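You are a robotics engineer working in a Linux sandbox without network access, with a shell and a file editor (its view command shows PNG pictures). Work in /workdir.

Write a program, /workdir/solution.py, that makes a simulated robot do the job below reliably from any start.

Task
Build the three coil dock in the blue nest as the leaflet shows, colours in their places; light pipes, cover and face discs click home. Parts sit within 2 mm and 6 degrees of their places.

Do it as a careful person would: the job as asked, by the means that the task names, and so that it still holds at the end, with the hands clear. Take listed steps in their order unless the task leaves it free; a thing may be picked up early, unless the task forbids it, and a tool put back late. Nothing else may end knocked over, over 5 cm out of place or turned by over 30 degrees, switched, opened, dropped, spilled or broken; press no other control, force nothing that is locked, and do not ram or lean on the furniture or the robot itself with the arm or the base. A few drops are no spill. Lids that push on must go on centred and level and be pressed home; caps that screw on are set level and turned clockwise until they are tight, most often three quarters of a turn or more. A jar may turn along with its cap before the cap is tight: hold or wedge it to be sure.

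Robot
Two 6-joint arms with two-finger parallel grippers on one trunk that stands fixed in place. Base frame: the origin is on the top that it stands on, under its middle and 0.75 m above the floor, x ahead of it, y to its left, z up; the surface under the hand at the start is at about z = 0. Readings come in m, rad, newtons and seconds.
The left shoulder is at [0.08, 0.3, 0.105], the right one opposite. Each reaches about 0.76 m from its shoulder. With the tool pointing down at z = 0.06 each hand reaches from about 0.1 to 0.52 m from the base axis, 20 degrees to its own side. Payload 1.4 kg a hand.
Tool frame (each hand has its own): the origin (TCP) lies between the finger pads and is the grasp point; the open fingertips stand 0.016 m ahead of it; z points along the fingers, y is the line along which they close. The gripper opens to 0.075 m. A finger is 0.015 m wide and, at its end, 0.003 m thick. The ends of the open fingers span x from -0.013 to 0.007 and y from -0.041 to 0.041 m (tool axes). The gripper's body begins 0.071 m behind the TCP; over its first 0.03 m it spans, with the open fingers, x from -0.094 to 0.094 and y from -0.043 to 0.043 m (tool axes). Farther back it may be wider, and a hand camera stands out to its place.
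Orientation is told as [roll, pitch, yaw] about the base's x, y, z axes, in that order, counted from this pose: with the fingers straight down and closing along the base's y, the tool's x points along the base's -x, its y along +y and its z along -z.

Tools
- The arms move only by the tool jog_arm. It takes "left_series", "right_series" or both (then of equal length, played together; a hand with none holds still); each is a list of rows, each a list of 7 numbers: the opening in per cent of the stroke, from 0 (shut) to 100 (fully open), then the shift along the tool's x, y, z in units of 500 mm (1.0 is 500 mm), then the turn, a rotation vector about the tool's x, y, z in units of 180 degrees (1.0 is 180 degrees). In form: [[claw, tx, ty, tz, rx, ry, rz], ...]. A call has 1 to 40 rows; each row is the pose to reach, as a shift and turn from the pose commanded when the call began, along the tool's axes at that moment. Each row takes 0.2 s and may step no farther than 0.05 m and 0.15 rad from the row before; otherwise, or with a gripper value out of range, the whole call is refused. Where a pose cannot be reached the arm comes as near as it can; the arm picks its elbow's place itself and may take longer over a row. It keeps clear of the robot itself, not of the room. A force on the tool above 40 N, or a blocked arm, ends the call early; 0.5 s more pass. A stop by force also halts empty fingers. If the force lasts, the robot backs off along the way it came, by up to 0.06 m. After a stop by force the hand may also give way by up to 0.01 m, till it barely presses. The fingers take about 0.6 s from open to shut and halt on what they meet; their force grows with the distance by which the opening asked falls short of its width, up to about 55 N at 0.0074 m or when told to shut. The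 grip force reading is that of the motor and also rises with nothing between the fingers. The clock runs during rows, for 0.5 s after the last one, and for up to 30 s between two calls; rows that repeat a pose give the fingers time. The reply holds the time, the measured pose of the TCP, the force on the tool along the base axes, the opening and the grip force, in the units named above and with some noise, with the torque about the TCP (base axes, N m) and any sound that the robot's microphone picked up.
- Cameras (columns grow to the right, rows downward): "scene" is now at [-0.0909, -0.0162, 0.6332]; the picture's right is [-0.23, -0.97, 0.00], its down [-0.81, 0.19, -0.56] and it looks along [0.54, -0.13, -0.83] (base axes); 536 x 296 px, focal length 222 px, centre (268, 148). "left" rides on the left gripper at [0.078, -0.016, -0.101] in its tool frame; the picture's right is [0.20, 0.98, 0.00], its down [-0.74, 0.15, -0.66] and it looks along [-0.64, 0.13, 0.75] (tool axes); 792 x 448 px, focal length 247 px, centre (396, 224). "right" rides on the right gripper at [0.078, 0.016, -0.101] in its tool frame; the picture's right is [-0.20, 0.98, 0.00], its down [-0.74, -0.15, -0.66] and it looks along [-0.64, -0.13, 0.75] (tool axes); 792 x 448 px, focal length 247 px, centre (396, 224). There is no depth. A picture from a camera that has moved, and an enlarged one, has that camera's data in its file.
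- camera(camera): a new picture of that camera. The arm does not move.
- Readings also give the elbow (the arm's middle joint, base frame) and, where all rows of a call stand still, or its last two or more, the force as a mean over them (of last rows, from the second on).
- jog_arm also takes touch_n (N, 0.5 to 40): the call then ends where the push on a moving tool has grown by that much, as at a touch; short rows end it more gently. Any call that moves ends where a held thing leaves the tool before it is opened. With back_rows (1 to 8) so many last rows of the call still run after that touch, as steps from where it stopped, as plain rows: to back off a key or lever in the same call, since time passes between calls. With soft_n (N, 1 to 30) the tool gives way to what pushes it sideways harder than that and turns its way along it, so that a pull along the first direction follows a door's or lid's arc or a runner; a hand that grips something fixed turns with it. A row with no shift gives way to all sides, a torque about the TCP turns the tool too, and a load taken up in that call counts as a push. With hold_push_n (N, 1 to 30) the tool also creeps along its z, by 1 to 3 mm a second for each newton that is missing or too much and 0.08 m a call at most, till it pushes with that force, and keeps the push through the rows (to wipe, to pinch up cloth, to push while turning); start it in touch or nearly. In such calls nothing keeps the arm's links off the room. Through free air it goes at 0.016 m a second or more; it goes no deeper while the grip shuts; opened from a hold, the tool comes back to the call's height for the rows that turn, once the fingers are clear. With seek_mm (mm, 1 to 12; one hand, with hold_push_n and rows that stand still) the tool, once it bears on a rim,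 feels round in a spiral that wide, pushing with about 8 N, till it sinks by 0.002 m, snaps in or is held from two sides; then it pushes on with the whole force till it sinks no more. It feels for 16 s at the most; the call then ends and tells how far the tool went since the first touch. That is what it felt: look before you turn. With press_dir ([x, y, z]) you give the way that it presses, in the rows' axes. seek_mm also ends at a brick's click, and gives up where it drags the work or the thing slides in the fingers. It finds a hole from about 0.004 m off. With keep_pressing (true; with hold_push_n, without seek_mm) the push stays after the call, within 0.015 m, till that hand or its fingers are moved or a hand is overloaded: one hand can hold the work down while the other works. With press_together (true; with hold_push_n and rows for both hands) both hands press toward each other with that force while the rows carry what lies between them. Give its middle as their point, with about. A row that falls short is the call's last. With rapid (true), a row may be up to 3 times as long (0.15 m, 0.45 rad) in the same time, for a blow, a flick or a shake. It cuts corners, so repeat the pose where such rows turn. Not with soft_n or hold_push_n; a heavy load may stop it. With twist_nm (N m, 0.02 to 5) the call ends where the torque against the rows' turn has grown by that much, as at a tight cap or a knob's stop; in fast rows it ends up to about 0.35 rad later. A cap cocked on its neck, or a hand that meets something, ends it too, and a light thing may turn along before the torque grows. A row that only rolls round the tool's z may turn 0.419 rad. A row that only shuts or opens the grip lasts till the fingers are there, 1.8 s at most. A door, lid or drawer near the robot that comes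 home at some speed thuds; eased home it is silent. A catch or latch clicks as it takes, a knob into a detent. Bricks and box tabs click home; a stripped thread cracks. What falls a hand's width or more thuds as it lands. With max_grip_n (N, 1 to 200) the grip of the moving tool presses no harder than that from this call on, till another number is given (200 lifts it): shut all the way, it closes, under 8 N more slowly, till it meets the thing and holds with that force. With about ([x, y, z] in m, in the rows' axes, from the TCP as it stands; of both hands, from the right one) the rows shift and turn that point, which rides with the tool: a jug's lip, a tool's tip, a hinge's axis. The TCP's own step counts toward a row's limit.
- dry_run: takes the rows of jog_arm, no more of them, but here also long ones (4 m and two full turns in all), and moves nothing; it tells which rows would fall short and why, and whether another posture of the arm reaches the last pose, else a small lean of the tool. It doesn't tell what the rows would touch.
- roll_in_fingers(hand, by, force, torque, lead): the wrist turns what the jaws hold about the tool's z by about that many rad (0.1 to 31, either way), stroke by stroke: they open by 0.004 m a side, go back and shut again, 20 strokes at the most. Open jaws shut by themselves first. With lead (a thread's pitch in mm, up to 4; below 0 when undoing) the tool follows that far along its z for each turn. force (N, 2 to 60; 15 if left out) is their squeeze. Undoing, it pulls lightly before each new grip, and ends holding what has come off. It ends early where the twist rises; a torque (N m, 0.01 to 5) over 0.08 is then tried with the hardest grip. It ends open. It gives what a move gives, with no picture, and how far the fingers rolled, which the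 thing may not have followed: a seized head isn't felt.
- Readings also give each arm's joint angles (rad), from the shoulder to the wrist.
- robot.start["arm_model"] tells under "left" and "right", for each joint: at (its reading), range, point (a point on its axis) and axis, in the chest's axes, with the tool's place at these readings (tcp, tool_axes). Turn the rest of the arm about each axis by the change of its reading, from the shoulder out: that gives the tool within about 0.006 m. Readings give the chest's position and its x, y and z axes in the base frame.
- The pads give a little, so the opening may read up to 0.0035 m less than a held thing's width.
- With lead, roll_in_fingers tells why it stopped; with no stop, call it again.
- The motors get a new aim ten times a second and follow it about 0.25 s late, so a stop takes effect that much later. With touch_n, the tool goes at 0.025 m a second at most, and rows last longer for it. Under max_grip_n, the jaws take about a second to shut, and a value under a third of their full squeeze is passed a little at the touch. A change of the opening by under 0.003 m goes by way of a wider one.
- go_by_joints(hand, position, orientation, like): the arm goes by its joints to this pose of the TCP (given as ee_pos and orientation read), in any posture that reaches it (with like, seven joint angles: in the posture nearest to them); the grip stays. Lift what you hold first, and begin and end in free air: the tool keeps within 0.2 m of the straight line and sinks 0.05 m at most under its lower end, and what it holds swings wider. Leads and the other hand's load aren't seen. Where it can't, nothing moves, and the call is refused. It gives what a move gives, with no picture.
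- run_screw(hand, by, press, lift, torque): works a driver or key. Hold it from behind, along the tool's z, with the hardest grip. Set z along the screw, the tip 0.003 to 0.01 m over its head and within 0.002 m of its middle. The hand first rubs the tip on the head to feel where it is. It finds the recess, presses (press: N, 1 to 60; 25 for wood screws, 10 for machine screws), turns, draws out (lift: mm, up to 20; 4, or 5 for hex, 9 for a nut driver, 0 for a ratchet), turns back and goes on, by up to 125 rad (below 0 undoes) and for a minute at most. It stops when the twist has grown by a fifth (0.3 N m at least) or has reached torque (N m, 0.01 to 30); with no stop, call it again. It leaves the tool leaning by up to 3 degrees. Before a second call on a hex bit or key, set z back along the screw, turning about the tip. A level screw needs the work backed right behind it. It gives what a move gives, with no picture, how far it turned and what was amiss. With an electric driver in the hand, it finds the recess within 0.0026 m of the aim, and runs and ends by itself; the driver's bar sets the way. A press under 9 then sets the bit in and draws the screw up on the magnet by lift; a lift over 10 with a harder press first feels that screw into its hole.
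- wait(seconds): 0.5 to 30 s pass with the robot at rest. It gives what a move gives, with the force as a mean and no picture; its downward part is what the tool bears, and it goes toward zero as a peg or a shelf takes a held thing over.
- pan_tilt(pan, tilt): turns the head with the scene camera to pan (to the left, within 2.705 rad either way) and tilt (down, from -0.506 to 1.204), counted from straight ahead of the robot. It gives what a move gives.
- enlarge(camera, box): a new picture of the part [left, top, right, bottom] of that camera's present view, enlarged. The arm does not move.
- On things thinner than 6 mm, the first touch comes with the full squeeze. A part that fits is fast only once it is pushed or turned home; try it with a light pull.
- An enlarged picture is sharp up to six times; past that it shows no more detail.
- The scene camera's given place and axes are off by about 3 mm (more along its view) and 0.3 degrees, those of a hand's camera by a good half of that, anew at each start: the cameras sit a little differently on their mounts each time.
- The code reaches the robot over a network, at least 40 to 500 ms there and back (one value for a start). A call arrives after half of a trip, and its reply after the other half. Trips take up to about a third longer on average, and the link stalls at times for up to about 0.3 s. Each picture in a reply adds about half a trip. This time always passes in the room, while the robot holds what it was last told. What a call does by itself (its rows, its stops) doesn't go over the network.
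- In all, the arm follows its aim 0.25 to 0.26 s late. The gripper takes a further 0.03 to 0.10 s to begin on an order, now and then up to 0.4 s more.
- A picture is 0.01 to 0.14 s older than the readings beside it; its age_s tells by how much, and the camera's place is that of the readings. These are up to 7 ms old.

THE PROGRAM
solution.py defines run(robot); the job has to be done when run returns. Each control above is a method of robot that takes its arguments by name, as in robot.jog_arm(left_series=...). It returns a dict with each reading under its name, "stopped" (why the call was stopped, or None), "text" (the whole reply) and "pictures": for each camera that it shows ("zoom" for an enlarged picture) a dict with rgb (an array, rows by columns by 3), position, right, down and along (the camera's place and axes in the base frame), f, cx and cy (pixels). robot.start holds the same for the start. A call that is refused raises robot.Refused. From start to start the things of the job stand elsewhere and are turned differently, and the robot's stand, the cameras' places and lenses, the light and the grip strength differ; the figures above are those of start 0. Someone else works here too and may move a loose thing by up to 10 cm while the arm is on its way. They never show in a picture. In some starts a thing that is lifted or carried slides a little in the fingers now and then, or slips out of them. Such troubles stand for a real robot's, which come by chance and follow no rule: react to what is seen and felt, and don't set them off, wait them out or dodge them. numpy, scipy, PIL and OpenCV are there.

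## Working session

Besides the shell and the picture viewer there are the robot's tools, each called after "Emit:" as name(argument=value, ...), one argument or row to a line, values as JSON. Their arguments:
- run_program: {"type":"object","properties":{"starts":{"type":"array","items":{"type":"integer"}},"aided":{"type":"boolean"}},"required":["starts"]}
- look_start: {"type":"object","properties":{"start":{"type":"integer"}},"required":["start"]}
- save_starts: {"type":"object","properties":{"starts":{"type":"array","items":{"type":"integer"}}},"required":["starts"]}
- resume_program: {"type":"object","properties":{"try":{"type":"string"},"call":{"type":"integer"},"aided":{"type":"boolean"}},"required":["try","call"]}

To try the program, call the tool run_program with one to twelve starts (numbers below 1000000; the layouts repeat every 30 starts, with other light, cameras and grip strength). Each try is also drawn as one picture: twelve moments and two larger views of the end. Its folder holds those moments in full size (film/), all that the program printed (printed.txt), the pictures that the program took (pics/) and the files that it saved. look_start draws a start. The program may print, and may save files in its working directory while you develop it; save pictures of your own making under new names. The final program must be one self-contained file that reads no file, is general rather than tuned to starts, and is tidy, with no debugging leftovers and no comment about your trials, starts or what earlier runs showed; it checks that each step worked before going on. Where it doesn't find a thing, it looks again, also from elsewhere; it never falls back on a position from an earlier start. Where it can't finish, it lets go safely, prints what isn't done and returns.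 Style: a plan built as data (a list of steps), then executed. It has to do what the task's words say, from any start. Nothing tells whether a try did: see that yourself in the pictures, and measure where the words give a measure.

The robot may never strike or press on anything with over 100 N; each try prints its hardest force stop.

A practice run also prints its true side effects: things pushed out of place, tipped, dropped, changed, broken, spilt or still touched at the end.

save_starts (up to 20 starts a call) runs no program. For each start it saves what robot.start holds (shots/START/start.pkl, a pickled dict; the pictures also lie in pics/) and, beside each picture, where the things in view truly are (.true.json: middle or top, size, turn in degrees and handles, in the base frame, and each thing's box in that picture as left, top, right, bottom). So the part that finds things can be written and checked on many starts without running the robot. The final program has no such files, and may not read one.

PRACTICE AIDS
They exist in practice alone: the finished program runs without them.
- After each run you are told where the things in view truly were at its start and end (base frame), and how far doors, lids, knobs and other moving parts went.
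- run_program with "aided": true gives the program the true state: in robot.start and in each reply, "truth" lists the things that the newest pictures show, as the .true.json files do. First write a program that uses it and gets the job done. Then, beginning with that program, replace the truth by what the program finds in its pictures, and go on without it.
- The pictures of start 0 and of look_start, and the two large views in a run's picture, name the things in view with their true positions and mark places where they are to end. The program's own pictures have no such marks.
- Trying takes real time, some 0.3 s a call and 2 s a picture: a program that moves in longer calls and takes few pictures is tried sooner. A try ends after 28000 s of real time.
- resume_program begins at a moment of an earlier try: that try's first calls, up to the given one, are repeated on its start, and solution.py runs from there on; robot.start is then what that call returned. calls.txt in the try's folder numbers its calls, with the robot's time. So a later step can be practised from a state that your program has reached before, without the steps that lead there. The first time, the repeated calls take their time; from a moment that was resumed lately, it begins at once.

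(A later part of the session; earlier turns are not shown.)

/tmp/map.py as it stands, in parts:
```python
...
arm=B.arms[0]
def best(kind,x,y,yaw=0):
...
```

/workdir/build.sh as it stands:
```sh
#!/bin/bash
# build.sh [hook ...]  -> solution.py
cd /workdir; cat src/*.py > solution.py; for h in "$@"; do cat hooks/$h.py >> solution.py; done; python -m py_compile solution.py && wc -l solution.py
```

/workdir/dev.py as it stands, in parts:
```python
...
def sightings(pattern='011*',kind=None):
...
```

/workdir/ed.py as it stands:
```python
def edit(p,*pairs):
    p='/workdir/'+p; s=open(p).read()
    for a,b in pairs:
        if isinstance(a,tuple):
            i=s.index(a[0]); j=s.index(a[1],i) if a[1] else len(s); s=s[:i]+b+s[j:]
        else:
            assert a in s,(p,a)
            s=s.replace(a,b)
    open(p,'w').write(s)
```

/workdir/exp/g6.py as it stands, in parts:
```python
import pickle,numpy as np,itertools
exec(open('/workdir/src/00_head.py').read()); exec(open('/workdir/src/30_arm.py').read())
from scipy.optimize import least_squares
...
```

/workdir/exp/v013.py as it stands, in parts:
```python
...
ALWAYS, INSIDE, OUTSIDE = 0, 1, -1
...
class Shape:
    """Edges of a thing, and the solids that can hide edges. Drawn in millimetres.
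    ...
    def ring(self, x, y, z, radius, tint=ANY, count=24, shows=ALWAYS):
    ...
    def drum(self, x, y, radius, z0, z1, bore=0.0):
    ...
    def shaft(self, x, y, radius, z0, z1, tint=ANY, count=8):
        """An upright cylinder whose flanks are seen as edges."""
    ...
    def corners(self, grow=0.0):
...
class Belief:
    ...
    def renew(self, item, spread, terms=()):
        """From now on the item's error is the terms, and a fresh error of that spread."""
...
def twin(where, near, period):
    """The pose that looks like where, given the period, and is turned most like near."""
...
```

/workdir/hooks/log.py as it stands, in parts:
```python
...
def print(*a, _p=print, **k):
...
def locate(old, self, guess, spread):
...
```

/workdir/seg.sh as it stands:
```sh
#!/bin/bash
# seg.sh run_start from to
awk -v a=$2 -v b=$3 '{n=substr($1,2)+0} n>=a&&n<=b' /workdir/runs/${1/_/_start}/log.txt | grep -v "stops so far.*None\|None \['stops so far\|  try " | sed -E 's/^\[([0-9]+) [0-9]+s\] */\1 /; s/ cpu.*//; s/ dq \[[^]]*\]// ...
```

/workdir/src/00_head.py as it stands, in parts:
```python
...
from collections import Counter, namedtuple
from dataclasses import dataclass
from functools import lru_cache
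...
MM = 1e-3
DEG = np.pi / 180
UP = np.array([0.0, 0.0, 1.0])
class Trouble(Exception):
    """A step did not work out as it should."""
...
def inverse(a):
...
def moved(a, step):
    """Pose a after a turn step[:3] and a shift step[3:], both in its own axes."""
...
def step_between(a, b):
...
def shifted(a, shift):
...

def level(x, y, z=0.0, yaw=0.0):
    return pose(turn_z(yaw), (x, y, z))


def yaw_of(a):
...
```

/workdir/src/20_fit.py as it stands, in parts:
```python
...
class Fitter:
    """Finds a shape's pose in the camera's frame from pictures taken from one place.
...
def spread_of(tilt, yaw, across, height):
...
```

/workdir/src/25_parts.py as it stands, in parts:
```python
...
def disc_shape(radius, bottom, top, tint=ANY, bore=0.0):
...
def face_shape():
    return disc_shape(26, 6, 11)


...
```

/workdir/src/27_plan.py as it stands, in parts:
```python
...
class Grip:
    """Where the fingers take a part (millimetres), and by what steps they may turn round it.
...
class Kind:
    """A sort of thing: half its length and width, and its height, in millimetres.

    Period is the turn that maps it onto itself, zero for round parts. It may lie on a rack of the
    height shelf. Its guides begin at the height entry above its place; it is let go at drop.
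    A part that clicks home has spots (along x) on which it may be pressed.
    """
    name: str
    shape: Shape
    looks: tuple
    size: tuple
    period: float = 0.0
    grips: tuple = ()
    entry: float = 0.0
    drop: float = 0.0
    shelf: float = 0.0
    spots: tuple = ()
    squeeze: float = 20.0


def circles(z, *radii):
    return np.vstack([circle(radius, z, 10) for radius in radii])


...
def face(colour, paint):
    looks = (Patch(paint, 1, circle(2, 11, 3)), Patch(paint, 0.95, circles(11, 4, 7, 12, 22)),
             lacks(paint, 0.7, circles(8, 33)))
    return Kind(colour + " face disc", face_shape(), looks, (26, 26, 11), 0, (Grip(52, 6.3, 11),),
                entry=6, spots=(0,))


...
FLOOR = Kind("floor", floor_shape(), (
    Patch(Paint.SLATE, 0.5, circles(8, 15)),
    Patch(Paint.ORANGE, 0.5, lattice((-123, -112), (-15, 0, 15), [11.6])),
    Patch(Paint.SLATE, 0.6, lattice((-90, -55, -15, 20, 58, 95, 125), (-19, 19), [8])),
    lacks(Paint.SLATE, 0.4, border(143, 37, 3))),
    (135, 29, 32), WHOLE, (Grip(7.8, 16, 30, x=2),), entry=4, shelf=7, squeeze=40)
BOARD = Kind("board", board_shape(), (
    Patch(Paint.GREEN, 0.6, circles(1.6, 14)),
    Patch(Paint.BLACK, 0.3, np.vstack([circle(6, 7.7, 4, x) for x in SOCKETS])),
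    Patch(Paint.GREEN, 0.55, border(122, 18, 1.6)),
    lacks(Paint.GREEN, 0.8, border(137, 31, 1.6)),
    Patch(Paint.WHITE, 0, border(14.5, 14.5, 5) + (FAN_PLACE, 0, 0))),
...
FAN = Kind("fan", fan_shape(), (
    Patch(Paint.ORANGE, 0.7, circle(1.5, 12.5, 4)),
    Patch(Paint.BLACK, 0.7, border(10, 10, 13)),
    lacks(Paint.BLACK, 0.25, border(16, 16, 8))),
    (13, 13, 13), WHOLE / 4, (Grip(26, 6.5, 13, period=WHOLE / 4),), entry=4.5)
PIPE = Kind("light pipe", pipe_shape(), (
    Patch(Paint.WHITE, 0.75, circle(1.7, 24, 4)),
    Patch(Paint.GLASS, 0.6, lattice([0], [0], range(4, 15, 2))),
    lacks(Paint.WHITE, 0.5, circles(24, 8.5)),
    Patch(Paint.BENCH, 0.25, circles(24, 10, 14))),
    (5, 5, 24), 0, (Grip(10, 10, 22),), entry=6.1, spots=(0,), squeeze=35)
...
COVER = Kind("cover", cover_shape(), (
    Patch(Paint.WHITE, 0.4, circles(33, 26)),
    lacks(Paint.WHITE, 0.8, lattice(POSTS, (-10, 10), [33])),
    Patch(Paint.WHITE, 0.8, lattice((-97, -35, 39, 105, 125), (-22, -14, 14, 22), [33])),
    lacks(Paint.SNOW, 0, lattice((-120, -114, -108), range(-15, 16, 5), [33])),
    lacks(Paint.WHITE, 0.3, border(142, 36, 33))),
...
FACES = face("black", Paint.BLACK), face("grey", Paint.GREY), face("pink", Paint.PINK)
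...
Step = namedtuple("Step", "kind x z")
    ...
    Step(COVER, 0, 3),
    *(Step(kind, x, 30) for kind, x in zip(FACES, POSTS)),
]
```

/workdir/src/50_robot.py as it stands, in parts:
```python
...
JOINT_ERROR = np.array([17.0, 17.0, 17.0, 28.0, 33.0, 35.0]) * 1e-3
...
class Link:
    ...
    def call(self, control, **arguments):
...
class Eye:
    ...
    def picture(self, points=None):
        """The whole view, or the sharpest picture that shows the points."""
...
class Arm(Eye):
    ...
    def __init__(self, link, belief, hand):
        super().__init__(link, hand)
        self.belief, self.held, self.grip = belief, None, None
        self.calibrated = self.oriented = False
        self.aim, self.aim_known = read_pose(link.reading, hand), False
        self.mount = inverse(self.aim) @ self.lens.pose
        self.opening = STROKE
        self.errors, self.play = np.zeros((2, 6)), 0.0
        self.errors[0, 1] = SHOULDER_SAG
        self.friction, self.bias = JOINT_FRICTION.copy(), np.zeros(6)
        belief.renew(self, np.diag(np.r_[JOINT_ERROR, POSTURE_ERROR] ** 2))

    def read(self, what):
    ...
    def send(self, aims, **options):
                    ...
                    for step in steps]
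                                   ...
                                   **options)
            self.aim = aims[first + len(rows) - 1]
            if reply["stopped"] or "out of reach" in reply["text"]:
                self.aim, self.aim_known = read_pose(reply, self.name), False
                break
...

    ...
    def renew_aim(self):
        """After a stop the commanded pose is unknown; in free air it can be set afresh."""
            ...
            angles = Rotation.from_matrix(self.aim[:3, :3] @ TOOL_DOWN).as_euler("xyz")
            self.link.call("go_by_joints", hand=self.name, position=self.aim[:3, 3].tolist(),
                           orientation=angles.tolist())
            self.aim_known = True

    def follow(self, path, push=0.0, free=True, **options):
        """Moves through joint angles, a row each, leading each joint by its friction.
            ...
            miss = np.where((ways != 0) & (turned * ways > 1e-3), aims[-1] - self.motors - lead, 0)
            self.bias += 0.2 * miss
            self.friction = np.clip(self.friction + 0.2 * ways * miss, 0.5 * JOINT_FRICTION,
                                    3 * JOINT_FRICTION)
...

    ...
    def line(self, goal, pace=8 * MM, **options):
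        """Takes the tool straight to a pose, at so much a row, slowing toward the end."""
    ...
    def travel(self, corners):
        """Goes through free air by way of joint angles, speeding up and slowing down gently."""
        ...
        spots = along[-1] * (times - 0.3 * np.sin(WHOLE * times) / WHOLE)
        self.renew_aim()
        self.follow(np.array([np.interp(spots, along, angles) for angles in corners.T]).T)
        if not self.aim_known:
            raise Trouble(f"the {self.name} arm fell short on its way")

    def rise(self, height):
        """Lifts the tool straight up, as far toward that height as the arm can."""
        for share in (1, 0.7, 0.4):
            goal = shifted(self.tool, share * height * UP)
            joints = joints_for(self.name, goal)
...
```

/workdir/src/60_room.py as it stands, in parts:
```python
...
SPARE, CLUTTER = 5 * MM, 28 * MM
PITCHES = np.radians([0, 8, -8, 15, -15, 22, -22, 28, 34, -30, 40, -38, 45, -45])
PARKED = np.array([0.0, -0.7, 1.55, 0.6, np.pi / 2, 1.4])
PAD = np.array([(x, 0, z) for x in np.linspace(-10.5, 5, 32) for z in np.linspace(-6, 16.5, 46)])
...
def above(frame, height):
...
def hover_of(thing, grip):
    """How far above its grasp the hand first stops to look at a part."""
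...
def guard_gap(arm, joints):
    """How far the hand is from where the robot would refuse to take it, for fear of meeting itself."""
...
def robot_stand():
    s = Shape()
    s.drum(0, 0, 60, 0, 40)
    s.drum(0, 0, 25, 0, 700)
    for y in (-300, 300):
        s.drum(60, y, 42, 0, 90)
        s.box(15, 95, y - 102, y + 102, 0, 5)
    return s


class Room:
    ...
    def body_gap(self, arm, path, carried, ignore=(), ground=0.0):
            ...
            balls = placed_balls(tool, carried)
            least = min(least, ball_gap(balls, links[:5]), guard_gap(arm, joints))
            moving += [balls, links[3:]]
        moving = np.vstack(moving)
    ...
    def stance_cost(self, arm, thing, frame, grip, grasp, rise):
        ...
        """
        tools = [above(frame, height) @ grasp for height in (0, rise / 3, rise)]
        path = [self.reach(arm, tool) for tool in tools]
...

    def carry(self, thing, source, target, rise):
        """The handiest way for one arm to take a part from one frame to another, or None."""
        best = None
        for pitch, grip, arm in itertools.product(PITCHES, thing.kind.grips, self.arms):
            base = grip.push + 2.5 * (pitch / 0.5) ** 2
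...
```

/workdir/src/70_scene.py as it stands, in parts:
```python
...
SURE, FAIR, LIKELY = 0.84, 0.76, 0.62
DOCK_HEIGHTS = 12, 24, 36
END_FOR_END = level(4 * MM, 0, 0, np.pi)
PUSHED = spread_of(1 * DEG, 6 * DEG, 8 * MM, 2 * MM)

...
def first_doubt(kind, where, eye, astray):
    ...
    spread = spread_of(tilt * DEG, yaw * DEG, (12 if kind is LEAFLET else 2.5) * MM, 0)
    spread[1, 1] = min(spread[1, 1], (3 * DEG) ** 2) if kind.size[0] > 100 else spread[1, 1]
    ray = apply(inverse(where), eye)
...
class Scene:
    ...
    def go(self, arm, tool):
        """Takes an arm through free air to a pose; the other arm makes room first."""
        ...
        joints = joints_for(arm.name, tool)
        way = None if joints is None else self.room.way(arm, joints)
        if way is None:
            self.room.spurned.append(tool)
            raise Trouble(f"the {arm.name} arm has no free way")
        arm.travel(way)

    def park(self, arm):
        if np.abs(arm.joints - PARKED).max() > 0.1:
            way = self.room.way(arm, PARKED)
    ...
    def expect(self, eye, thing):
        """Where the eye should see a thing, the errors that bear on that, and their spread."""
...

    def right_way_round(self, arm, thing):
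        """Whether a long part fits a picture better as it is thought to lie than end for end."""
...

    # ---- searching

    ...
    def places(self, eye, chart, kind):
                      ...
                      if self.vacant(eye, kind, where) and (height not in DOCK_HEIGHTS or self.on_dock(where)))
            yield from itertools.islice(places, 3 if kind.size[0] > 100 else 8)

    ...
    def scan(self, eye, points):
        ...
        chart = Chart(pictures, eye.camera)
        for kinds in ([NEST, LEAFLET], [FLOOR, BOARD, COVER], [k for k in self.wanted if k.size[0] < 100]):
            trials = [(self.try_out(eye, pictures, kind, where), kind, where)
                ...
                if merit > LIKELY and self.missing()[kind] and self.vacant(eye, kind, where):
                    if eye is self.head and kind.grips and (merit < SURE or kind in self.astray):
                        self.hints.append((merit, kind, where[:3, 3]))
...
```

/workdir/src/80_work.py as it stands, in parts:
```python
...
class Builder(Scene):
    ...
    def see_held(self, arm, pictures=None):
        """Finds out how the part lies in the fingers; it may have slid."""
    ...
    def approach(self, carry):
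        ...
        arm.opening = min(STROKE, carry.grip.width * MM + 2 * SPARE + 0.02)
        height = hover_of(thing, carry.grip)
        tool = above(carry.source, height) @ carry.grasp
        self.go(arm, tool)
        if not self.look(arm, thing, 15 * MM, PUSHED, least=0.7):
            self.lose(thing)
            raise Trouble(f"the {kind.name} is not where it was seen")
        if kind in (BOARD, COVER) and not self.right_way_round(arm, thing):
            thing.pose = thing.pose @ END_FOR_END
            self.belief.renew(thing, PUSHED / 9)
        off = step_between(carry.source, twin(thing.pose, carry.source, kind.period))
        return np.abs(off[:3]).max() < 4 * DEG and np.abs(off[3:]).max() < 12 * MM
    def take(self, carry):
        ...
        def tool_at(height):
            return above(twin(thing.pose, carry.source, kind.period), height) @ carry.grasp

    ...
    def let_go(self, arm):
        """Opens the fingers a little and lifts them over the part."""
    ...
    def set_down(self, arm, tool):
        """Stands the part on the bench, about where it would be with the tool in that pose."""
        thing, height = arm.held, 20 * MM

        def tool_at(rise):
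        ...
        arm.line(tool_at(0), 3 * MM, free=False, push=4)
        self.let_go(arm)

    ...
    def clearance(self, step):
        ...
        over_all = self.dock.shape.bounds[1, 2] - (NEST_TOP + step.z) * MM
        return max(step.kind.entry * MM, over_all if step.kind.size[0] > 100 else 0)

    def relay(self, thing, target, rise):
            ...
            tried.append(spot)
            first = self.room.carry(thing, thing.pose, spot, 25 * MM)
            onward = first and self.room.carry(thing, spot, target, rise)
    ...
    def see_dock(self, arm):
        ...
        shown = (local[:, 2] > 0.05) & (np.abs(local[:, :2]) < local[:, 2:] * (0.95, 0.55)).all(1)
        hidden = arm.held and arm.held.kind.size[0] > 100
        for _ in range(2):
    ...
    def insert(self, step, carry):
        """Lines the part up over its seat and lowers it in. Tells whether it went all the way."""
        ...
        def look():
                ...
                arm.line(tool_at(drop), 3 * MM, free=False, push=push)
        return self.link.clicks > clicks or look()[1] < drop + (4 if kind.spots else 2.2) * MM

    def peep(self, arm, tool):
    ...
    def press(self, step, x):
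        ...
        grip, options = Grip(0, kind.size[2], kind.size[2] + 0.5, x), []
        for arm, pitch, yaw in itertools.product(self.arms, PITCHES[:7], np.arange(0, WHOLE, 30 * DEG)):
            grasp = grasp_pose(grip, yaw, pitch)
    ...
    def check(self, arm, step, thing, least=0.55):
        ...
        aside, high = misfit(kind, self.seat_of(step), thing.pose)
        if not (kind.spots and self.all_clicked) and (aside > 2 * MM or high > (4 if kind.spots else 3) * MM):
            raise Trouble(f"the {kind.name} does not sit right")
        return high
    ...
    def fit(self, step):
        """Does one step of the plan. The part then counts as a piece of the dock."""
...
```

View /workdir/view/a.png

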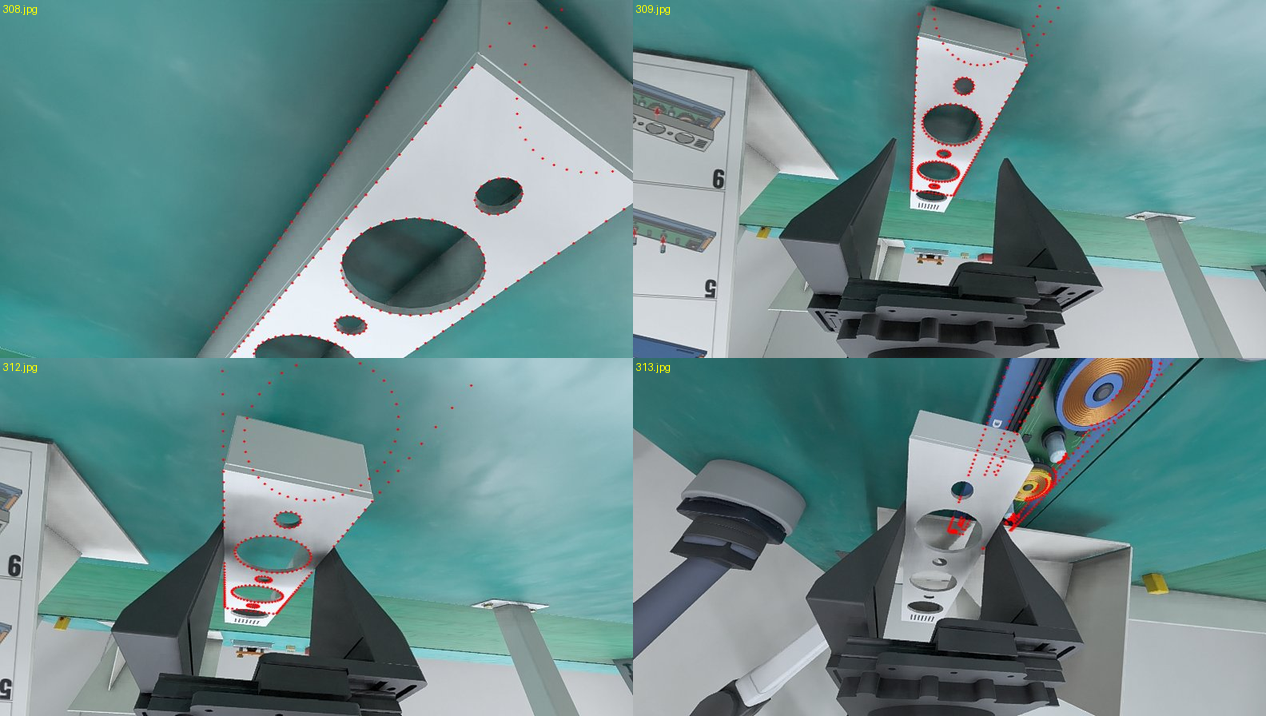

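```bash
cd /workdir && cat > /tmp/e1.py <<'EOF'
import sys; sys.path.insert(0,'/workdir')
from ed import edit
edit('src/00_head.py',
('''def level(x, y''','''def drawn_back(tool, height):
    """The tool's pose so much higher: straight up, or back along itself if it leans far."""
    way = tool[:3, 2] / tool[2, 2]
    return shifted(tool, height * (way if np.hypot(*way[:2]) > np.tan(26 * DEG) else UP))


def level(x, y'''))
edit('src/25_parts.py',
('''    return disc_shape(26, 6, 11)
''','''    s = Shape()
    s.ring(0, 0, 11, 24.85, count=48)
    s.ring(0, 0, 9.75, 26, count=56)
    s.ring(0, 0, 5.2, 26, count=56, shows=OUTSIDE)
    s.drum(0, 0, 24.85, 9, 11)
    s.shaft(0, 0, 26, 5.2, 9.75, count=3)
    return s
'''))
edit('src/27_plan.py',
('Grip(52, 6.3, 11)','Grip(52, 5.5, 11)'),
('Step(kind, x, 30) for','Step(kind, x, 31) for'),
('''    squeeze: float = 20.0
''','''    squeeze: float = 20.0

    @property
    def long(self):
        return self.size[0] > 100
'''))
edit('src/50_robot.py',
('''            self.aim = aims[first + len(rows) - 1]
            if reply["stopped"] or "out of reach" in reply["text"]:
''','''            self.aim, self.short = aims[first + len(rows) - 1], "out of reach" in reply["text"]
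            if reply["stopped"] or self.short:
'''),
('self.calibrated = self.oriented = False','self.calibrated = self.oriented = self.short = False'),
('''            self.link.call("go_by_joints", hand=self.name, position=self.aim[:3, 3].tolist(),
                           orientation=angles.tolist())
            self.aim_known = True
''','''            with suppress(Trouble):
                self.link.call("go_by_joints", hand=self.name, position=self.aim[:3, 3].tolist(),
                               orientation=angles.tolist())
                self.aim_known = True
'''),
('''            self.bias += 0.2 * miss
''','''            miss = miss.clip(-0.01, 0.01)
            self.bias += 0.2 * miss
'''),
('''        self.renew_aim()
        self.follow(np.array([np.interp(spots, along, angles) for angles in corners.T]).T)
        if not self.aim_known:
            raise Trouble(f"the {self.name} arm fell short on its way")
''','''        self.renew_aim()
        self.follow(np.array([np.interp(spots, along, angles) for angles in corners.T]).T)
        if self.short and np.abs(self.joints - corners[-1]).max() > 0.05:
            raise Trouble(f"the {self.name} arm fell short on its way")
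        self.renew_aim()
'''),
('''        """Lifts the tool straight up, as far toward that height as the arm can."""''','''        """Lifts the tool, as far toward that height as the arm can."""'''),
('goal = shifted(self.tool, share * height * UP)','goal = drawn_back(self.tool, share * height)'))
edit('src/00_head.py',('from dataclasses','from contextlib import suppress\nfrom dataclasses'))
edit('src/60_room.py',
('''PITCHES = np.radians([0, 8, -8, 15, -15, 22, -22, 28, 34, -30, 40, -38, 45, -45])
''','''UPRIGHT = np.radians([0, 8, -8, 15, -15, 22, -22])
PITCHES = np.r_[UPRIGHT, np.radians([30, -30, 35, 40, -38, 45, -45])]
'''),
('tools = [above(frame, height) @ grasp for height in (0, rise / 3, rise)]','tools = [drawn_back(frame @ grasp, height) for height in (0, rise / 3, rise)]'),
('def carry(self, thing, source, target, rise):','def carry(self, thing, source, target, rise, pitches=UPRIGHT):'),
('in itertools.product(PITCHES, thing.kind.grips','in itertools.product(pitches, thing.kind.grips'),
('guard_gap(arm, joints))\n','guard_gap(arm, joints) + 3 * MM)\n'))
edit('src/70_scene.py',
('END_FOR_END = level(4 * MM, 0, 0, np.pi)\n','LOOKALIKES = [level((middle + shift) * MM, 0, 0, yaw) for middle, yaw in ((0, 0), (4, np.pi)) for shift in (0, -74, 74)]\n'),
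('if kind.size[0] > 100 else spread','if kind.long else spread'),
('3 if kind.size[0] > 100 else 8','3 if kind.long else 8'),
('[k for k in self.wanted if k.size[0] < 100]','[kind for kind in self.wanted if not kind.long]'),
('(merit < SURE or kind in self.astray)','(merit < SURE or kind in self.astray and not kind.long)'),
(('''        way = None if joints is None else self.room.way(arm, joints)
''','    def park'),'''        way = None if joints is None else self.room.way(arm, joints)
        self.room.spurned.append(tool)
        if way is None:
            raise Trouble(f"the {arm.name} arm has no free way")
        arm.travel(way)
        self.room.spurned.pop()

'''),
(('    def right_way_round','    # ---- searching'),'''    def tell_ends(self, arm, thing):
        """A long part looks much the same end for end, or one post along: takes what fits best."""
        view, _, spread = self.expect(arm, thing)
        fitter = self.fitter(arm, [arm.picture()], thing)
        fits = [fitter.locate(view @ other, spread + PUSHED / 16) for other in LOOKALIKES]
        if best := np.argmax([fit.count * (fit.support - 0.6) for fit in fits]):
            thing.pose = arm.camera @ fits[best].pose
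            self.belief.renew(thing, PUSHED / 9)

'''))
edit('src/80_work.py',
('''        height = hover_of(thing, carry.grip)
        tool = above(carry.source, height) @ carry.grasp
        self.go(arm, tool)
''','''        self.go(arm, drawn_back(carry.source @ carry.grasp, hover_of(thing, carry.grip)))
'''),
('''        if kind in (BOARD, COVER) and not self.right_way_round(arm, thing):
            thing.pose = thing.pose @ END_FOR_END
            self.belief.renew(thing, PUSHED / 9)
''','''        if kind.long:
            self.tell_ends(arm, thing)
'''),
('return above(twin(thing.pose, carry.source, kind.period), height) @ carry.grasp','return drawn_back(twin(thing.pose, carry.source, kind.period) @ carry.grasp, height)'),
(('''        thing, height = arm.held, 20 * MM
''','        self.let_go(arm)'),'''        def landing():
            place = tool @ arm.held.pose
            return level(*place[:2, 3], 0, yaw_of(place)) @ inverse(arm.held.pose)

        self.go(arm, drawn_back(landing(), 20 * MM))
        self.see_held(arm)
        arm.line(landing(), 3 * MM, free=False, push=4)
'''),
('over_all if step.kind.size[0] > 100 else 0','over_all if step.kind.long else 0'),
('self.room.carry(thing, thing.pose, spot, 25 * MM)','self.room.carry(thing, thing.pose, spot, 25 * MM, PITCHES)'),
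('hidden = arm.held and arm.held.kind.size[0] > 100','hidden = arm.held and arm.held.kind.long'),
('''        return self.link.clicks > clicks or look()[1] < drop + (4 if kind.spots else 2.2) * MM
''','''        if self.link.clicks > clicks:
            return True
        aside, high = look()
        return aside < 2.5 * MM and high < drop + (4 if kind.spots or kind.entry > 8 else 2.2) * MM
'''),
('PITCHES[:7]','UPRIGHT'),
('''        if not (kind.spots and self.all_clicked) and (aside > 2 * MM or high > (4 if kind.spots else 3) * MM):
''','''        limit = (4 if kind.spots else 2.2 + 0.008 * kind.size[0]) * MM
        if not (kind.spots and self.all_clicked) and (aside > 2 * MM or high > limit):
'''))
EOF
python /tmp/e1.py && ./build.sh log && grep -n "size\[0\] [<>] 100" src/*.py
cat > /tmp/t1.py <<'EOF'
exec(open('/workdir/dev.py').read())
# alias test on recorded views of long parts that are not held
for kind in (COVER,BOARD,FLOOR):
    n=0
    for d in sightings('020*',kind.name):
        if d['held'] or d['eye']=='scene' or d['support']<.7 or d['pictures'][0].f>330: continue
        F=Fitter(d['pictures'],kind.shape,d['blinds'])
        fits=[F.locate(d['pose']@o,spread_of(.5*DEG,.5*DEG,.5*MM,.5*MM)+PUSHED/16) for o in LOOKALIKES]
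        sc=[f.count*(f.support-.6) for f in fits]
        if np.argmax(sc) or sorted(sc)[-2]>.7*max(sc): print(kind.name,d['name'],np.round(sc).astype(int),np.round([f.support for f in fits],2))
        n+=1
    print(kind.name,n)
EOF
time python /tmp/t1.py
```

```text
2262 solution.py
src/27_plan.py:41:        return self.size[0] > 100
cover 020_101:295 [78 59 14 71 33 43] [0.93 0.89 0.67 0.93 0.73 0.88]
cover 020_101:296 [70 54  7 62 29 36] [0.92 0.88 0.63 0.91 0.72 0.84]
cover 020_101:297 [45 46 -7 46 24 25] [0.87 0.89 0.56 0.87 0.72 0.79]
cover 020_102:299 [93  4 23 71 -9 47] [0.91 0.61 0.71 0.89 0.57 0.9 ]
cover 020_102:300 [ 93   3  30  78 -13  53] [0.9  0.61 0.73 0.9  0.56 0.91]
cover 020_102:301 [89  6 41 78 -6 58] [0.87 0.62 0.77 0.88 0.58 0.92]
cover 020_102:306 [60 40  4 61 10 43] [0.89 0.84 0.61 0.89 0.64 0.82]
cover 020_91:309 [ 65  31  64  54  17 135] [0.87 0.8  0.77 0.78 0.68 0.96]
cover 020_91:311 [ 51  18  65  44   8 133] [0.8  0.7  0.77 0.74 0.64 0.96]
cover 020_91:317 [54 20 24 38  1 83] [0.82 0.72 0.68 0.73 0.6  0.96]
cover 020_91:318 [45 20 13 39 -1 73] [0.8  0.72 0.65 0.77 0.59 0.96]
cover 020_91:319 [35 20 -5 35 -4 59] [0.79 0.72 0.58 0.79 0.58 0.95]
cover 020_91:335 [106  64  31  80  38  54] [0.96 0.87 0.74 0.92 0.73 0.93]
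cover 020_91:336 [88 57 30 79 27 53] [0.96 0.88 0.74 0.96 0.7  0.92]
cover 020_91:337 [64 41 31 64 12 50] [0.95 0.84 0.74 0.95 0.65 0.91]
cover 020_91:351 [106  68  31  84  37  54] [0.96 0.91 0.74 0.96 0.73 0.92]
cover 020_91:352 [81 56 31 78 26 53] [0.96 0.87 0.74 0.96 0.7  0.92]
cover 020_91:353 [61 40 28 62 14 49] [0.94 0.84 0.73 0.94 0.67 0.9 ]
cover 020_96:287 [108  20  35  85  11  52] [0.97 0.65 0.76 0.95 0.63 0.93]
cover 020_97:278 [72 52 28 70 18 47] [0.95 0.87 0.73 0.95 0.67 0.89]
cover 20
board 020_100:048 [65 46 12 58 19 52] [0.85 0.82 0.65 0.82 0.69 0.81]
board 020_102:039 [ 42  14  -4  25 -18  30] [0.76 0.66 0.58 0.69 0.53 0.74]
board 020_91:042 [71 51 26 64 26 59] [0.87 0.84 0.7  0.84 0.72 0.84]
board 020_94:040 [ 44  16  -2  27 -17  31] [0.76 0.66 0.59 0.7  0.53 0.75]
board 020_95:039 [72 52 23 66 25 59] [0.88 0.85 0.69 0.85 0.72 0.84]
board 020_96:039 [83 49 25 63 19 55] [0.9  0.78 0.72 0.82 0.67 0.86]
board 020_97:045 [75 50 18 63 17 52] [0.88 0.81 0.69 0.84 0.67 0.85]
board 020_99:045 [71 48 17 61 16 50] [0.87 0.8  0.68 0.83 0.66 0.83]
board 8
floor 020_91:026 [80 75 16 79 72 44] [0.91 0.91 0.67 0.91 0.87 0.84]
floor 020_94:026 [47 17 30 36 -9 33] [0.77 0.69 0.73 0.74 0.56 0.75]
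floor 020_96:027 [42 34 57 41 16 34] [0.77 0.78 0.82 0.76 0.67 0.74]
floor 020_97:031 [73 47  7 73 66 39] [0.89 0.8  0.63 0.87 0.88 0.81]
floor 020_98:028 [140   4  -7 102  -3  10] [0.9  0.61 0.59 0.81 0.59 0.62]
floor 020_99:029 [135 -13  -5 100  -5  -9] [0.88 0.57 0.59 0.81 0.59 0.58]
floor 10
real	1m2.939s
user	1m1.160s
sys	0m0.759s
```

```bash
cd /workdir && cat > /tmp/e2.py <<'EOF'
import sys; sys.path.insert(0,'/workdir')
from ed import edit
edit('src/70_scene.py',
(('LOOKALIKES =','PUSHED ='),'''LOOKALIKES = [(level((middle + shift) * MM, 0, 0, yaw), yaw + abs(shift) / 4)
              for middle, yaw in ((0, 0), (4, np.pi)) for shift in (0, -74, 74)]
'''),
('''        fits = [fitter.locate(view @ other, spread + PUSHED / 16) for other in LOOKALIKES]
        if best := np.argmax([fit.count * (fit.support - 0.6) for fit in fits]):
''','''        fits = [fitter.locate(view @ other, spread + PUSHED / 16) for other, _ in LOOKALIKES]
        if best := np.argmax([fit.count * (fit.support - 0.6) - handicap
                              for fit, (_, handicap) in zip(fits, LOOKALIKES)]):
'''))
EOF
python /tmp/e2.py; ./seg.sh 020_97 25 48
cat > /tmp/t2.py <<'EOF'
exec(open('/workdir/dev.py').read())
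import collections
S=collections.defaultdict(list)
for d in sightings('020*','face disc'):
    F=Fitter(d['pictures'],FACES[0].shape,d['blinds'])
    f=F.locate(d['guess'],d['spread']); w=d['camera']@f.pose
    where='held' if d['held'] else 'head' if d['eye']=='scene' else 'dock' if w[2,3]>.025 else 'bench'
    S[d['kind'][:4],where].append([d['support'],f.support,*(step_between(d['pose'],f.pose)[3:]/MM),*(f.step[3:]/MM)])
for k in sorted(S):
    a=np.array(S[k]); print(k,len(a),'old',np.percentile(a[:,0],[0,50]).round(2),'new',np.percentile(a[:,1],[0,10,50]).round(2),'dz',np.percentile(a[:,4],[0,10,50,90,100]).round(1),'side',np.hypot(a[:,2],a[:,3]).max().round(1))
EOF
python /tmp/t2.py
```

```text
30 SCAN 2 scene 8
30 see#23 scene nest OK 0.93 n=326 r(-0.0 -0.2 -0.0) t(-3.3 -0.4 -3.8)
30 SURVEYED missing []
30 things [('leaflet', 0.53, 0.26), ('nest', 0.3, 0.23), ('cover', 0.45, 0.55), ('floor', 0.23, 0.38), ('board', 0.33, 0.55), ('ferrite', 0.24, -0.01)
30 TAKE floor [0.228, 0.381, 0.005] tilt 13 to [0.299, 0.227, 0.01] left cost 0.1 pitch -0 yaw 82 -> -105
31 move left n=33 at [279.6 228.8 149.8] err [-2.7 -1.1 -1.1] F [-2. 0. -1.] w 74.8
32 see#24 left nest OK 0.92 n=342 r(-0.7 1.2 0.3) t(-7.3 0.2 -3.5)
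33 move left n=38 at [211.8 373.3 73.2] err [-0.1 -1.1 -0.3] F [0. 1. 1.] w 38.0
34 see#25 left floor FAIL 0.24 0.26 n=369 r(-1.2 0.7 13.0) t(31.2 -2.3 4.6)
35 see#26 left floor FAIL 0.28 0.31 n=350 r(-1.1 0.6 14.3) t(30.2 -0.5 5.5)
35 PRINT Trouble: the floor is not where it was seen.
36 move left n=10 at [212.3 373.5 103.5] err [0.6 0.2 0.3] F [-1. -1. -1.] w 38.0
37 move left n=19 at [214.4 370.2 151.4] err [-0.2 -0.2 0.4] F [-1. 0. -0.] w 38.0
43 SCAN 3 left 6
43 see#27 left nest OK 0.91 n=250 r(-0.3 0.2 -0.0) t(-1.0 -0.2 -1.1)
43 see#28 left floor OK 0.81 n=471 r(-0.1 -1.4 -0.9) t(0.3 3.1 -8.1)
43 SURVEYED missing []
43 things [('leaflet', 0.53, 0.26), ('nest', 0.3, 0.23), ('cover', 0.45, 0.55), ('board', 0.33, 0.55), ('ferrite', 0.24, -0.01), ('ferrite', 0.24, -0.
43 TAKE floor [0.137, 0.418, -0.001] tilt 1 to [0.3, 0.226, 0.01] left cost 0.1 pitch -0 yaw 102 -> -90
44 move left n=25 at [136.8 417.3 69.1] err [-0.4 1.7 -0.8] F [ 1. 0. -0.] w 38.0
45 see#29 left floor OK 0.81 0.82 n=369 r(0.4 0.6 -0.0) t(0.2 -0.1 -0.5)
46 move left n=6 at [138.3 415.7 51.2] err [ 1.6 -1.4 -1. ] F [0. 0. 0.] w 18.2
47 see#30 left floor OK 0.90 n=278 r(0.0 0.0 -0.0) t(0.7 0.2 1.6)
48 move left n=7 at [135.5 418.1 32.3] err [-0.4 0.4 0.6] F [ 0. -0. 0.] w 18.2
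('blac', 'bench') 41 old [0.71 0.88] new [0.69 0.8  0.84] dz [-1.4  0.5  1.4  1.8  3.6] side 4.0
('blac', 'dock') 7 old [0.94 0.96] new [0.76 0.79 0.89] dz [1.3 1.4 1.6 3.  3.1] side 1.7
('blac', 'head') 10 old [0.89 0.93] new [0.9  0.9  0.94] dz [-0.4  1.7  2.3  2.6  2.6] side 1.9
('blac', 'held') 49 old [0.87 0.93] new [0.81 0.82 0.86] dz [1.1 1.2 1.5 1.8 1.9] side 1.2
('grey', 'bench') 21 old [0.86 0.93] new [0.84 0.85 0.87] dz [1.  1.2 1.4 1.5 1.6] side 0.7
('grey', 'dock') 7 old [0.84 0.93] new [0.75 0.8  0.89] dz [1.2 1.2 1.5 1.7 2. ] side 0.9
('grey', 'head') 10 old [0.92 0.94] new [0.91 0.92 0.94] dz [2.  2.9 4.9 7.  7.6] side 8.5
('grey', 'held') 37 old [0.84 0.93] new [0.72 0.77 0.9 ] dz [0.8 0.8 1.4 1.7 2.1] side 1.9
('pink', 'bench') 18 old [0.92 0.95] new [0.85 0.86 0.91] dz [1.1 1.2 1.3 1.5 1.6] side 0.5
('pink', 'dock') 6 old [0.86 0.92] new [0.85 0.85 0.89] dz [1.1 1.2 1.3 1.4 1.4] side 0.5
('pink', 'head') 10 old [0.94 0.95] new [0.91 0.92 0.94] dz [3.5 3.7 4.1 5.2 8.2] side 8.5
('pink', 'held') 31 old [0.91 0.94] new [0.65 0.89 0.91] dz [-0.3  1.1  1.4  1.6  1.7] side 1.2
```

```bash
cd /workdir && time python /tmp/s2.py 2>&1 | cut -c1-220
```

```text
14 23s miss [] unk [] err 2.4 4.9 hints []
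20 21s miss [] unk [] err 3.8 5.6 hints []
25 24s miss ['pink face disc'] unk [] err 2.4 4.5 hints [(0.81, 'pink face disc', [0.51, -0.64])]
30 21s miss [] unk [] err 2.0 4.5 hints []
31 22s miss [] unk [] err 1.5 4.7 hints []
32 24s miss ['cover'] unk [] err 1.9 6.0 hints [(0.72, 'cover', [0.48, 0.41]), (0.68, 'cover', [0.49, 0.57])]
34 20s miss [] unk [] err 3.3 6.9 hints []
35 23s miss [] unk [] err 3.2 6.3 hints []
36 24s miss ['cover'] unk [] err 2.8 4.1 hints [(0.63, 'cover', [0.46, 0.5])]
37 20s miss [] unk [] err 4.3 9.8 hints []
38 25s miss [] unk [] err 2.4 4.6 hints []
39 26s miss ['light pipe'] unk [] err 1.6 4.4 hints [(0.66, 'light pipe', [0.36, 0.63]), (0.65, 'light pipe', [0.2, -0.0])]
40 22s miss ['fan'] unk [] err 1.7 3.2 hints []
41 22s miss [] unk [] err 2.1 5.2 hints []
peak MB 250.7578125
real	5m15.656s
user	5m12.133s
sys	0m0.788s
```

```bash
cd /workdir && cat > /tmp/t3.py <<'EOF'
exec(open('/workdir/dev.py').read())
import collections
def mk(v):
    s = Shape()
    s.ring(0, 0, 11, 24.85, count=48,shows=ALWAYS if v!=2 else OUTSIDE)
    s.ring(0, 0, 9.75, 26, count=56,shows=ALWAYS if v==0 else INSIDE)
    s.ring(0, 0, 5.2, 26, count=56, shows=OUTSIDE)
    s.drum(0, 0, 24.85, 9, 11)
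    s.shaft(0, 0, 26, 5.2, 9.75, count=3)
    return s
D=[d for d in sightings('020*','face disc') if d['eye']!='scene']
for v in (0,1,2):
  S=collections.defaultdict(list); sh=mk(v)
  for d in D:
    F=Fitter(d['pictures'],sh,d['blinds'])
    f=F.locate(moved(d['guess'],[0,0,0,0,0,.0014*(d['held'] or (d['camera']@d['pose'])[2,3]>.025)]),d['spread']); w=d['camera']@f.pose
    where='held' if d['held'] else 'dock' if w[2,3]>.025 else 'bench'
    S[d['kind'][:4],where].append([d['support'],f.support,*(step_between(d['pose'],f.pose)[3:]/MM),w[2,3]/MM])
  for k in sorted(S):
    a=np.array(S[k]); print(v,k,len(a),'new',np.percentile(a[:,1],[0,10,50]).round(2),'dz',np.percentile(a[:,4],[0,10,50,90,100]).round(1),'side',np.hypot(a[:,2],a[:,3]).max().round(1),'z',np.percentile(a[:,5],[0,50,100]).round(1) if k[1]!='held' else '')
EOF
python /tmp/t3.py
```

```text
0 ('blac', 'bench') 41 new [0.69 0.8  0.84] dz [-1.4  0.5  1.4  1.8  3.6] side 4.0 z [-2.6  0.4  2.6]
0 ('blac', 'dock') 7 new [0.75 0.78 0.89] dz [1.3 1.4 1.6 3.1 3.1] side 1.7 z [40.7 41.2 42.7]
0 ('blac', 'held') 49 new [0.81 0.82 0.86] dz [1.3 1.4 1.6 1.8 1.9] side 0.9 z 
0 ('grey', 'bench') 21 new [0.84 0.85 0.87] dz [1.  1.2 1.4 1.5 1.6] side 0.7 z [0.2 1.  1.6]
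0 ('grey', 'dock') 7 new [0.75 0.8  0.89] dz [1.2 1.3 1.5 1.7 2.1] side 1.0 z [40.6 41.3 42.7]
0 ('grey', 'held') 37 new [0.72 0.76 0.9 ] dz [0.8 0.9 1.5 1.7 1.8] side 1.9 z 
0 ('pink', 'bench') 18 new [0.85 0.86 0.91] dz [1.1 1.2 1.3 1.5 1.6] side 0.5 z [-0.1  0.6  1. ]
0 ('pink', 'dock') 6 new [0.85 0.85 0.89] dz [1.2 1.2 1.3 1.4 1.4] side 0.5 z [41.3 41.4 42.3]
0 ('pink', 'held') 31 new [0.83 0.89 0.91] dz [1.1 1.2 1.4 1.7 1.7] side 0.8 z 
1 ('blac', 'bench') 41 new [0.71 0.74 0.84] dz [-1.2  1.1  1.4  1.8  3.8] side 3.3 z [-2.6  0.4  2.8]
1 ('blac', 'dock') 7 new [0.81 0.86 0.93] dz [1.3 1.3 1.5 1.6 1.6] side 0.1 z [39.3 40.9 42.6]
1 ('blac', 'held') 49 new [0.81 0.83 0.9 ] dz [1.3 1.4 1.5 1.8 1.9] side 0.8 z 
1 ('grey', 'bench') 21 new [0.83 0.84 0.86] dz [1.  1.2 1.3 1.5 1.5] side 0.7 z [0.1 1.  1.6]
1 ('grey', 'dock') 7 new [0.74 0.79 0.89] dz [1.2 1.2 1.3 2.2 2.4] side 1.2 z [40.6 41.7 42.7]
1 ('grey', 'held') 37 new [0.73 0.75 0.9 ] dz [0.8 0.8 1.5 1.7 1.7] side 1.4 z 
1 ('pink', 'bench') 18 new [0.84 0.85 0.9 ] dz [1.1 1.1 1.3 1.5 1.6] side 0.4 z [-0.2  0.5  1. ]
1 ('pink', 'dock') 6 new [0.74 0.74 0.87] dz [1.2 1.2 1.7 2.6 2.9] side 1.2 z [41.3 42.1 43. ]
1 ('pink', 'held') 31 new [0.85 0.89 0.91] dz [1.1 1.1 1.4 1.7 1.7] side 0.8 z 
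2 ('blac', 'bench') 41 new [0.66 0.73 0.84] dz [-1.5  0.6  1.2  1.4  2.1] side 4.1 z [-2.9  0.1  1.5]
2 ('blac', 'dock') 7 new [0.75 0.84 0.93] dz [1.2 1.2 1.3 1.9 2.8] side 1.6 z [39.1 40.8 42.6]
2 ('blac', 'held') 49 new [0.79 0.81 0.91] dz [1.2 1.3 1.4 1.6 1.7] side 0.8 z 
2 ('grey', 'bench') 21 new [0.81 0.82 0.87] dz [1.  1.2 1.3 1.3 1.4] side 0.7 z [0.1 0.9 1.4]
2 ('grey', 'dock') 7 new [0.66 0.73 0.8 ] dz [1.3 1.3 2.3 2.4 2.4] side 1.3 z [40.6 42.2 42.7]
2 ('grey', 'held') 37 new [0.67 0.71 0.89] dz [-0.1  1.3  1.4  1.6  1.7] side 1.3 z 
2 ('pink', 'bench') 18 new [0.82 0.83 0.9 ] dz [1.2 1.2 1.3 1.4 1.4] side 0.4 z [-0.2  0.5  1.1]
2 ('pink', 'dock') 6 new [0.72 0.73 0.88] dz [1.1 1.2 1.4 2.5 2.6] side 1.4 z [41.3 41.9 42.7]
2 ('pink', 'held') 31 new [0.84 0.87 0.91] dz [1.2 1.3 1.5 1.6 1.8] side 0.9 z 
```

```bash
cd /workdir && ./build.sh log && python /tmp/map.py && cat > /tmp/m3.py <<'EOF'
__name__='x'
exec(open('/tmp/map.py').read())
rng=np.random.default_rng(1)
for i in range(12):
    arm.errors[0]=JOINT_ERROR*rng.standard_normal(6)+[0,.014,0,0,0,0]
    print(np.round(arm.errors[0]/DEG,1),[('%.1f/%d'%(c,round(p/DEG))) for k,x,y in ((PIPE,.133,.336),(FAN,.12,.403),(PIPE,.135,.3),(FACES[0],.665,.3),(FACES[0],.69,.3)) for c,p in [best(k,x,y)]],flush=True)
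EOF
python /tmp/m3.py
```

```text
2264 solution.py
light pipe
0.30         -         -         -         -         -         -         -         -   1.9/-15
0.33         -         -         -         -         -         -   7.7/-45   5.7/-38   1.6/-15
0.36         -         -         -         -         -         -   7.7/-45   2.6/-22    0.7/-8
0.39   4.0/-30         -         -         -   7.6/-45   5.4/-38   1.7/-15    0.7/-8     0.2/0
0.42     0.5/0   2.3/-22   2.5/-22   2.3/-22    1.4/-8     0.7/0     0.3/0     0.2/0     0.1/0
0.45     0.2/0    0.7/-8    1.0/-8     0.6/0     0.4/0     0.2/0     0.1/0     0.1/0     0.1/0
0.48     0.1/0     0.1/0     0.1/0     0.1/0     0.1/0     0.1/0     0.1/0     0.1/0     0.1/0
far 0.52:1.3/-15 0.54:1.8/-15 0.56:3.0/30 0.58:3.2/30 0.60:4.1/35 0.62:5.3/40 0.64:5.9/40 0.66:7.3/45 0.68:-
heat sink
0.30         -         -         -         -         -         -         -   7.5/-45   2.4/-15
0.33         -         -         -         -         -         -   7.9/-45   6.0/-38   2.0/-15
0.36         -         -         -         -         -         -   7.5/-45   3.2/-22    1.2/-8
0.39   4.6/-30         -         -         -   7.5/-45   4.5/-30   2.1/-15    1.1/-8     0.7/0
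0.42     0.9/0   2.7/-22   2.9/-22   2.6/-22    1.8/-8     1.3/0     0.7/0     0.6/0     0.5/0
0.45     0.6/0    1.1/-8   1.4/-15     1.0/0    0.9/-8     0.6/0     0.6/0     0.5/0     0.5/0
0.48     0.5/0     0.6/0     0.6/0     0.5/0     0.5/0     0.5/0     0.5/0     0.5/0     0.5/0
far 0.52:1.4/-8 0.54:2.0/-15 0.56:2.9/-22 0.58:3.5/30 0.60:4.5/35 0.62:5.7/40 0.64:6.2/40 0.66:7.7/45 0.68:-
black face disc
0.30         -         -         -         -         -         -         -   7.2/-45   2.1/-15
0.33         -         -         -         -         -         -   7.6/-45   5.8/-38   1.7/-15
0.36         -         -         -         -         -         -   7.1/-45   2.9/-22    0.9/-8
0.39   4.2/-30   7.9/-45         -         -   7.2/-45   5.4/-38   1.9/-15    0.8/-8     0.4/0
0.42     0.6/0   2.5/-22   2.6/-22   2.4/-22    1.5/-8     0.9/0     0.4/0     0.3/0     0.2/0
0.45     0.3/0    0.8/-8    1.1/-8     0.7/0     0.5/0     0.3/0     0.3/0     0.2/0     0.2/0
0.48     0.2/0     0.2/0     0.2/0     0.2/0     0.2/0     0.2/0     0.2/0     0.2/0     0.2/0
far 0.52:1.1/-8 0.54:1.7/-15 0.56:2.7/-22 0.58:3.3/30 0.60:4.2/35 0.62:5.4/40 0.64:6.0/40 0.66:7.4/45 0.68:-
fan
0.30         -         -         -         -         -         -         -   7.3/-45   3.6/-30
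0.33         -         -         -         -         -         -         -   7.0/-45   3.5/-30
0.36         -         -         -         -         -         -   7.3/-45   5.3/-38   2.6/-22
0.39         -         -         -         -   7.5/-45   5.5/-38   3.8/-30   2.6/-22     0.6/0
0.42   2.1/-22   2.4/-22   4.0/-30         -    1.4/-8     0.9/0    1.0/-8    0.8/-8     0.3/0
0.45    0.8/-8   1.1/-15   1.3/-15    1.1/-8     0.6/0     0.2/0     0.2/0     0.2/0     0.2/0
0.48     0.3/0    0.4/-8    0.4/-8     0.2/0     0.2/0     0.1/0     0.1/0     0.1/0     0.1/0
far 0.52:1.8/22 0.54:2.2/22 0.56:3.1/30 0.58:3.3/30 0.60:4.3/35 0.62:5.5/40 0.64:6.9/45 0.66:- 0.68:-
[ 0.3  1.6  0.3 -2.1  1.7  0.9] ['inf/-45', '1.8/-15', 'inf/-45', '4.3/35', '5.6/40']
[-0.5  1.4  0.4  0.5  0.1  1.1] ['inf/-45', '1.2/-8', 'inf/-45', '4.3/35', '5.6/40']
[-0.7  0.6 -0.5  1.   0.1 -0.6] ['inf/-45', '1.4/-8', 'inf/-45', '4.3/35', '5.6/40']
[-0.8  0.6  0.  -0.4  2.4  2. ] ['inf/-45', '1.6/-15', 'inf/-45', '4.3/35', '5.6/40']
[-2.6 -1.  -0.2 -0.7  0.4  0.4] ['inf/-45', '1.7/-15', 'inf/-45', '4.3/35', '5.6/40']
[ 2.1 -0.3 -0.4  3.3  1.2  1.3] ['inf/-45', '0.8/-8', 'inf/-45', '4.3/35', '5.6/40']
[-0.5 -0.8  0.2  0.2 -2.3 -1.4] ['inf/-45', '1.5/-8', 'inf/-45', '4.3/35', '5.6/40']
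[-0.1 -0.1 -0.1  0.2  0.1 -1. ] ['inf/-45', '1.5/-8', 'inf/-45', '4.3/35', '5.6/40']
[ 0.6  1.7  0.3 -1.3  1.4 -1. ] ['inf/-45', '1.6/-15', 'inf/-45', '4.3/35', '5.6/40']
[ 0.9 -0.2  0.9 -0.  -2.4 -0.6] ['inf/-45', '1.5/-8', 'inf/-45', '4.3/35', '5.6/40']
[ 0.1  1.1 -1.  -1.8  0.4 -0.9] ['inf/-45', '5.7/-38', 'inf/-45', '4.3/35', '5.6/40']
[ 0.2  1.5 -1.6  0.4  2.3 -0.6] ['inf/-45', '1.9/-15', 'inf/-45', '4.3/35', '5.6/40']
```

```bash
cd /workdir && cat > /tmp/near.py <<'EOF'
import json,glob,numpy as np,pickle
out=[]
for s in range(30):
    seen={}
    for f in glob.glob('/workdir/shots/%d/**/*.true.json'%s,recursive=True):
        T=json.load(open(f)); T=T['things'] if isinstance(T,dict) else T
        for t in T: seen[t['name'],round(t['centre'][0],2),round(t['centre'][1],2)]=t
    for t in seen.values():
        x,y=t['centre'][:2]; r=min(np.hypot(x-.06,y-.3),np.hypot(x-.06,y+.3))
        if any(k in t['name'] for k in ('pipe','fan','sink','face','cover','floor')) and (r<.135 or r>.57 or np.hypot(x,y)<.15): out.append((round(r,3),s,t['name'],round(x,3),round(y,3)))
for o in sorted(out): print(o)
EOF
python /tmp/near.py
```

```text
(np.float64(0.099), 5, 'black face disc', 0.131, -0.231)
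(np.float64(0.099), 26, 'finned heat sink', 0.136, -0.237)
(np.float64(0.102), 21, 'small fan', 0.158, -0.271)
(np.float64(0.104), 8, 'pink face disc', 0.155, -0.257)
(np.float64(0.126), 7, 'small fan', 0.157, -0.22)
(np.float64(0.128), 25, 'finned heat sink', 0.186, -0.32)
(np.float64(0.129), 23, 'finned heat sink', 0.038, -0.173)
(np.float64(0.13), 22, 'light pipe', 0.173, -0.236)
(np.float64(0.131), 15, 'black face disc', 0.177, -0.242)
(np.float64(0.133), 2, 'grey face disc', 0.151, -0.203)
(np.float64(0.197), 3, 'finned heat sink', 0.069, -0.103)
(np.float64(0.201), 13, 'pink face disc', 0.051, -0.099)
(np.float64(0.243), 9, 'finned heat sink', 0.092, -0.059)
(np.float64(0.244), 12, 'finned heat sink', 0.095, 0.059)
(np.float64(0.246), 24, 'finned heat sink', 0.095, 0.056)
(np.float64(0.256), 19, 'black face disc', 0.121, -0.051)
(np.float64(0.259), 21, 'finned heat sink', 0.122, 0.049)
(np.float64(0.281), 6, 'finned heat sink', 0.124, 0.026)
(np.float64(0.285), 1, 'finned heat sink', 0.135, 0.025)
(np.float64(0.573), 16, 'white dock cover', 0.622, 0.414)
(np.float64(0.575), 6, 'light pipe', 0.555, 0.008)
(np.float64(0.577), 12, 'grey face disc', 0.587, -0.066)
(np.float64(0.581), 19, 'light pipe', 0.594, -0.072)
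(np.float64(0.588), 19, 'white dock cover', 0.503, 0.687)
(np.float64(0.601), 15, 'white dock cover', 0.545, 0.655)
(np.float64(0.602), 9, 'grey face disc', 0.592, 0.018)
```

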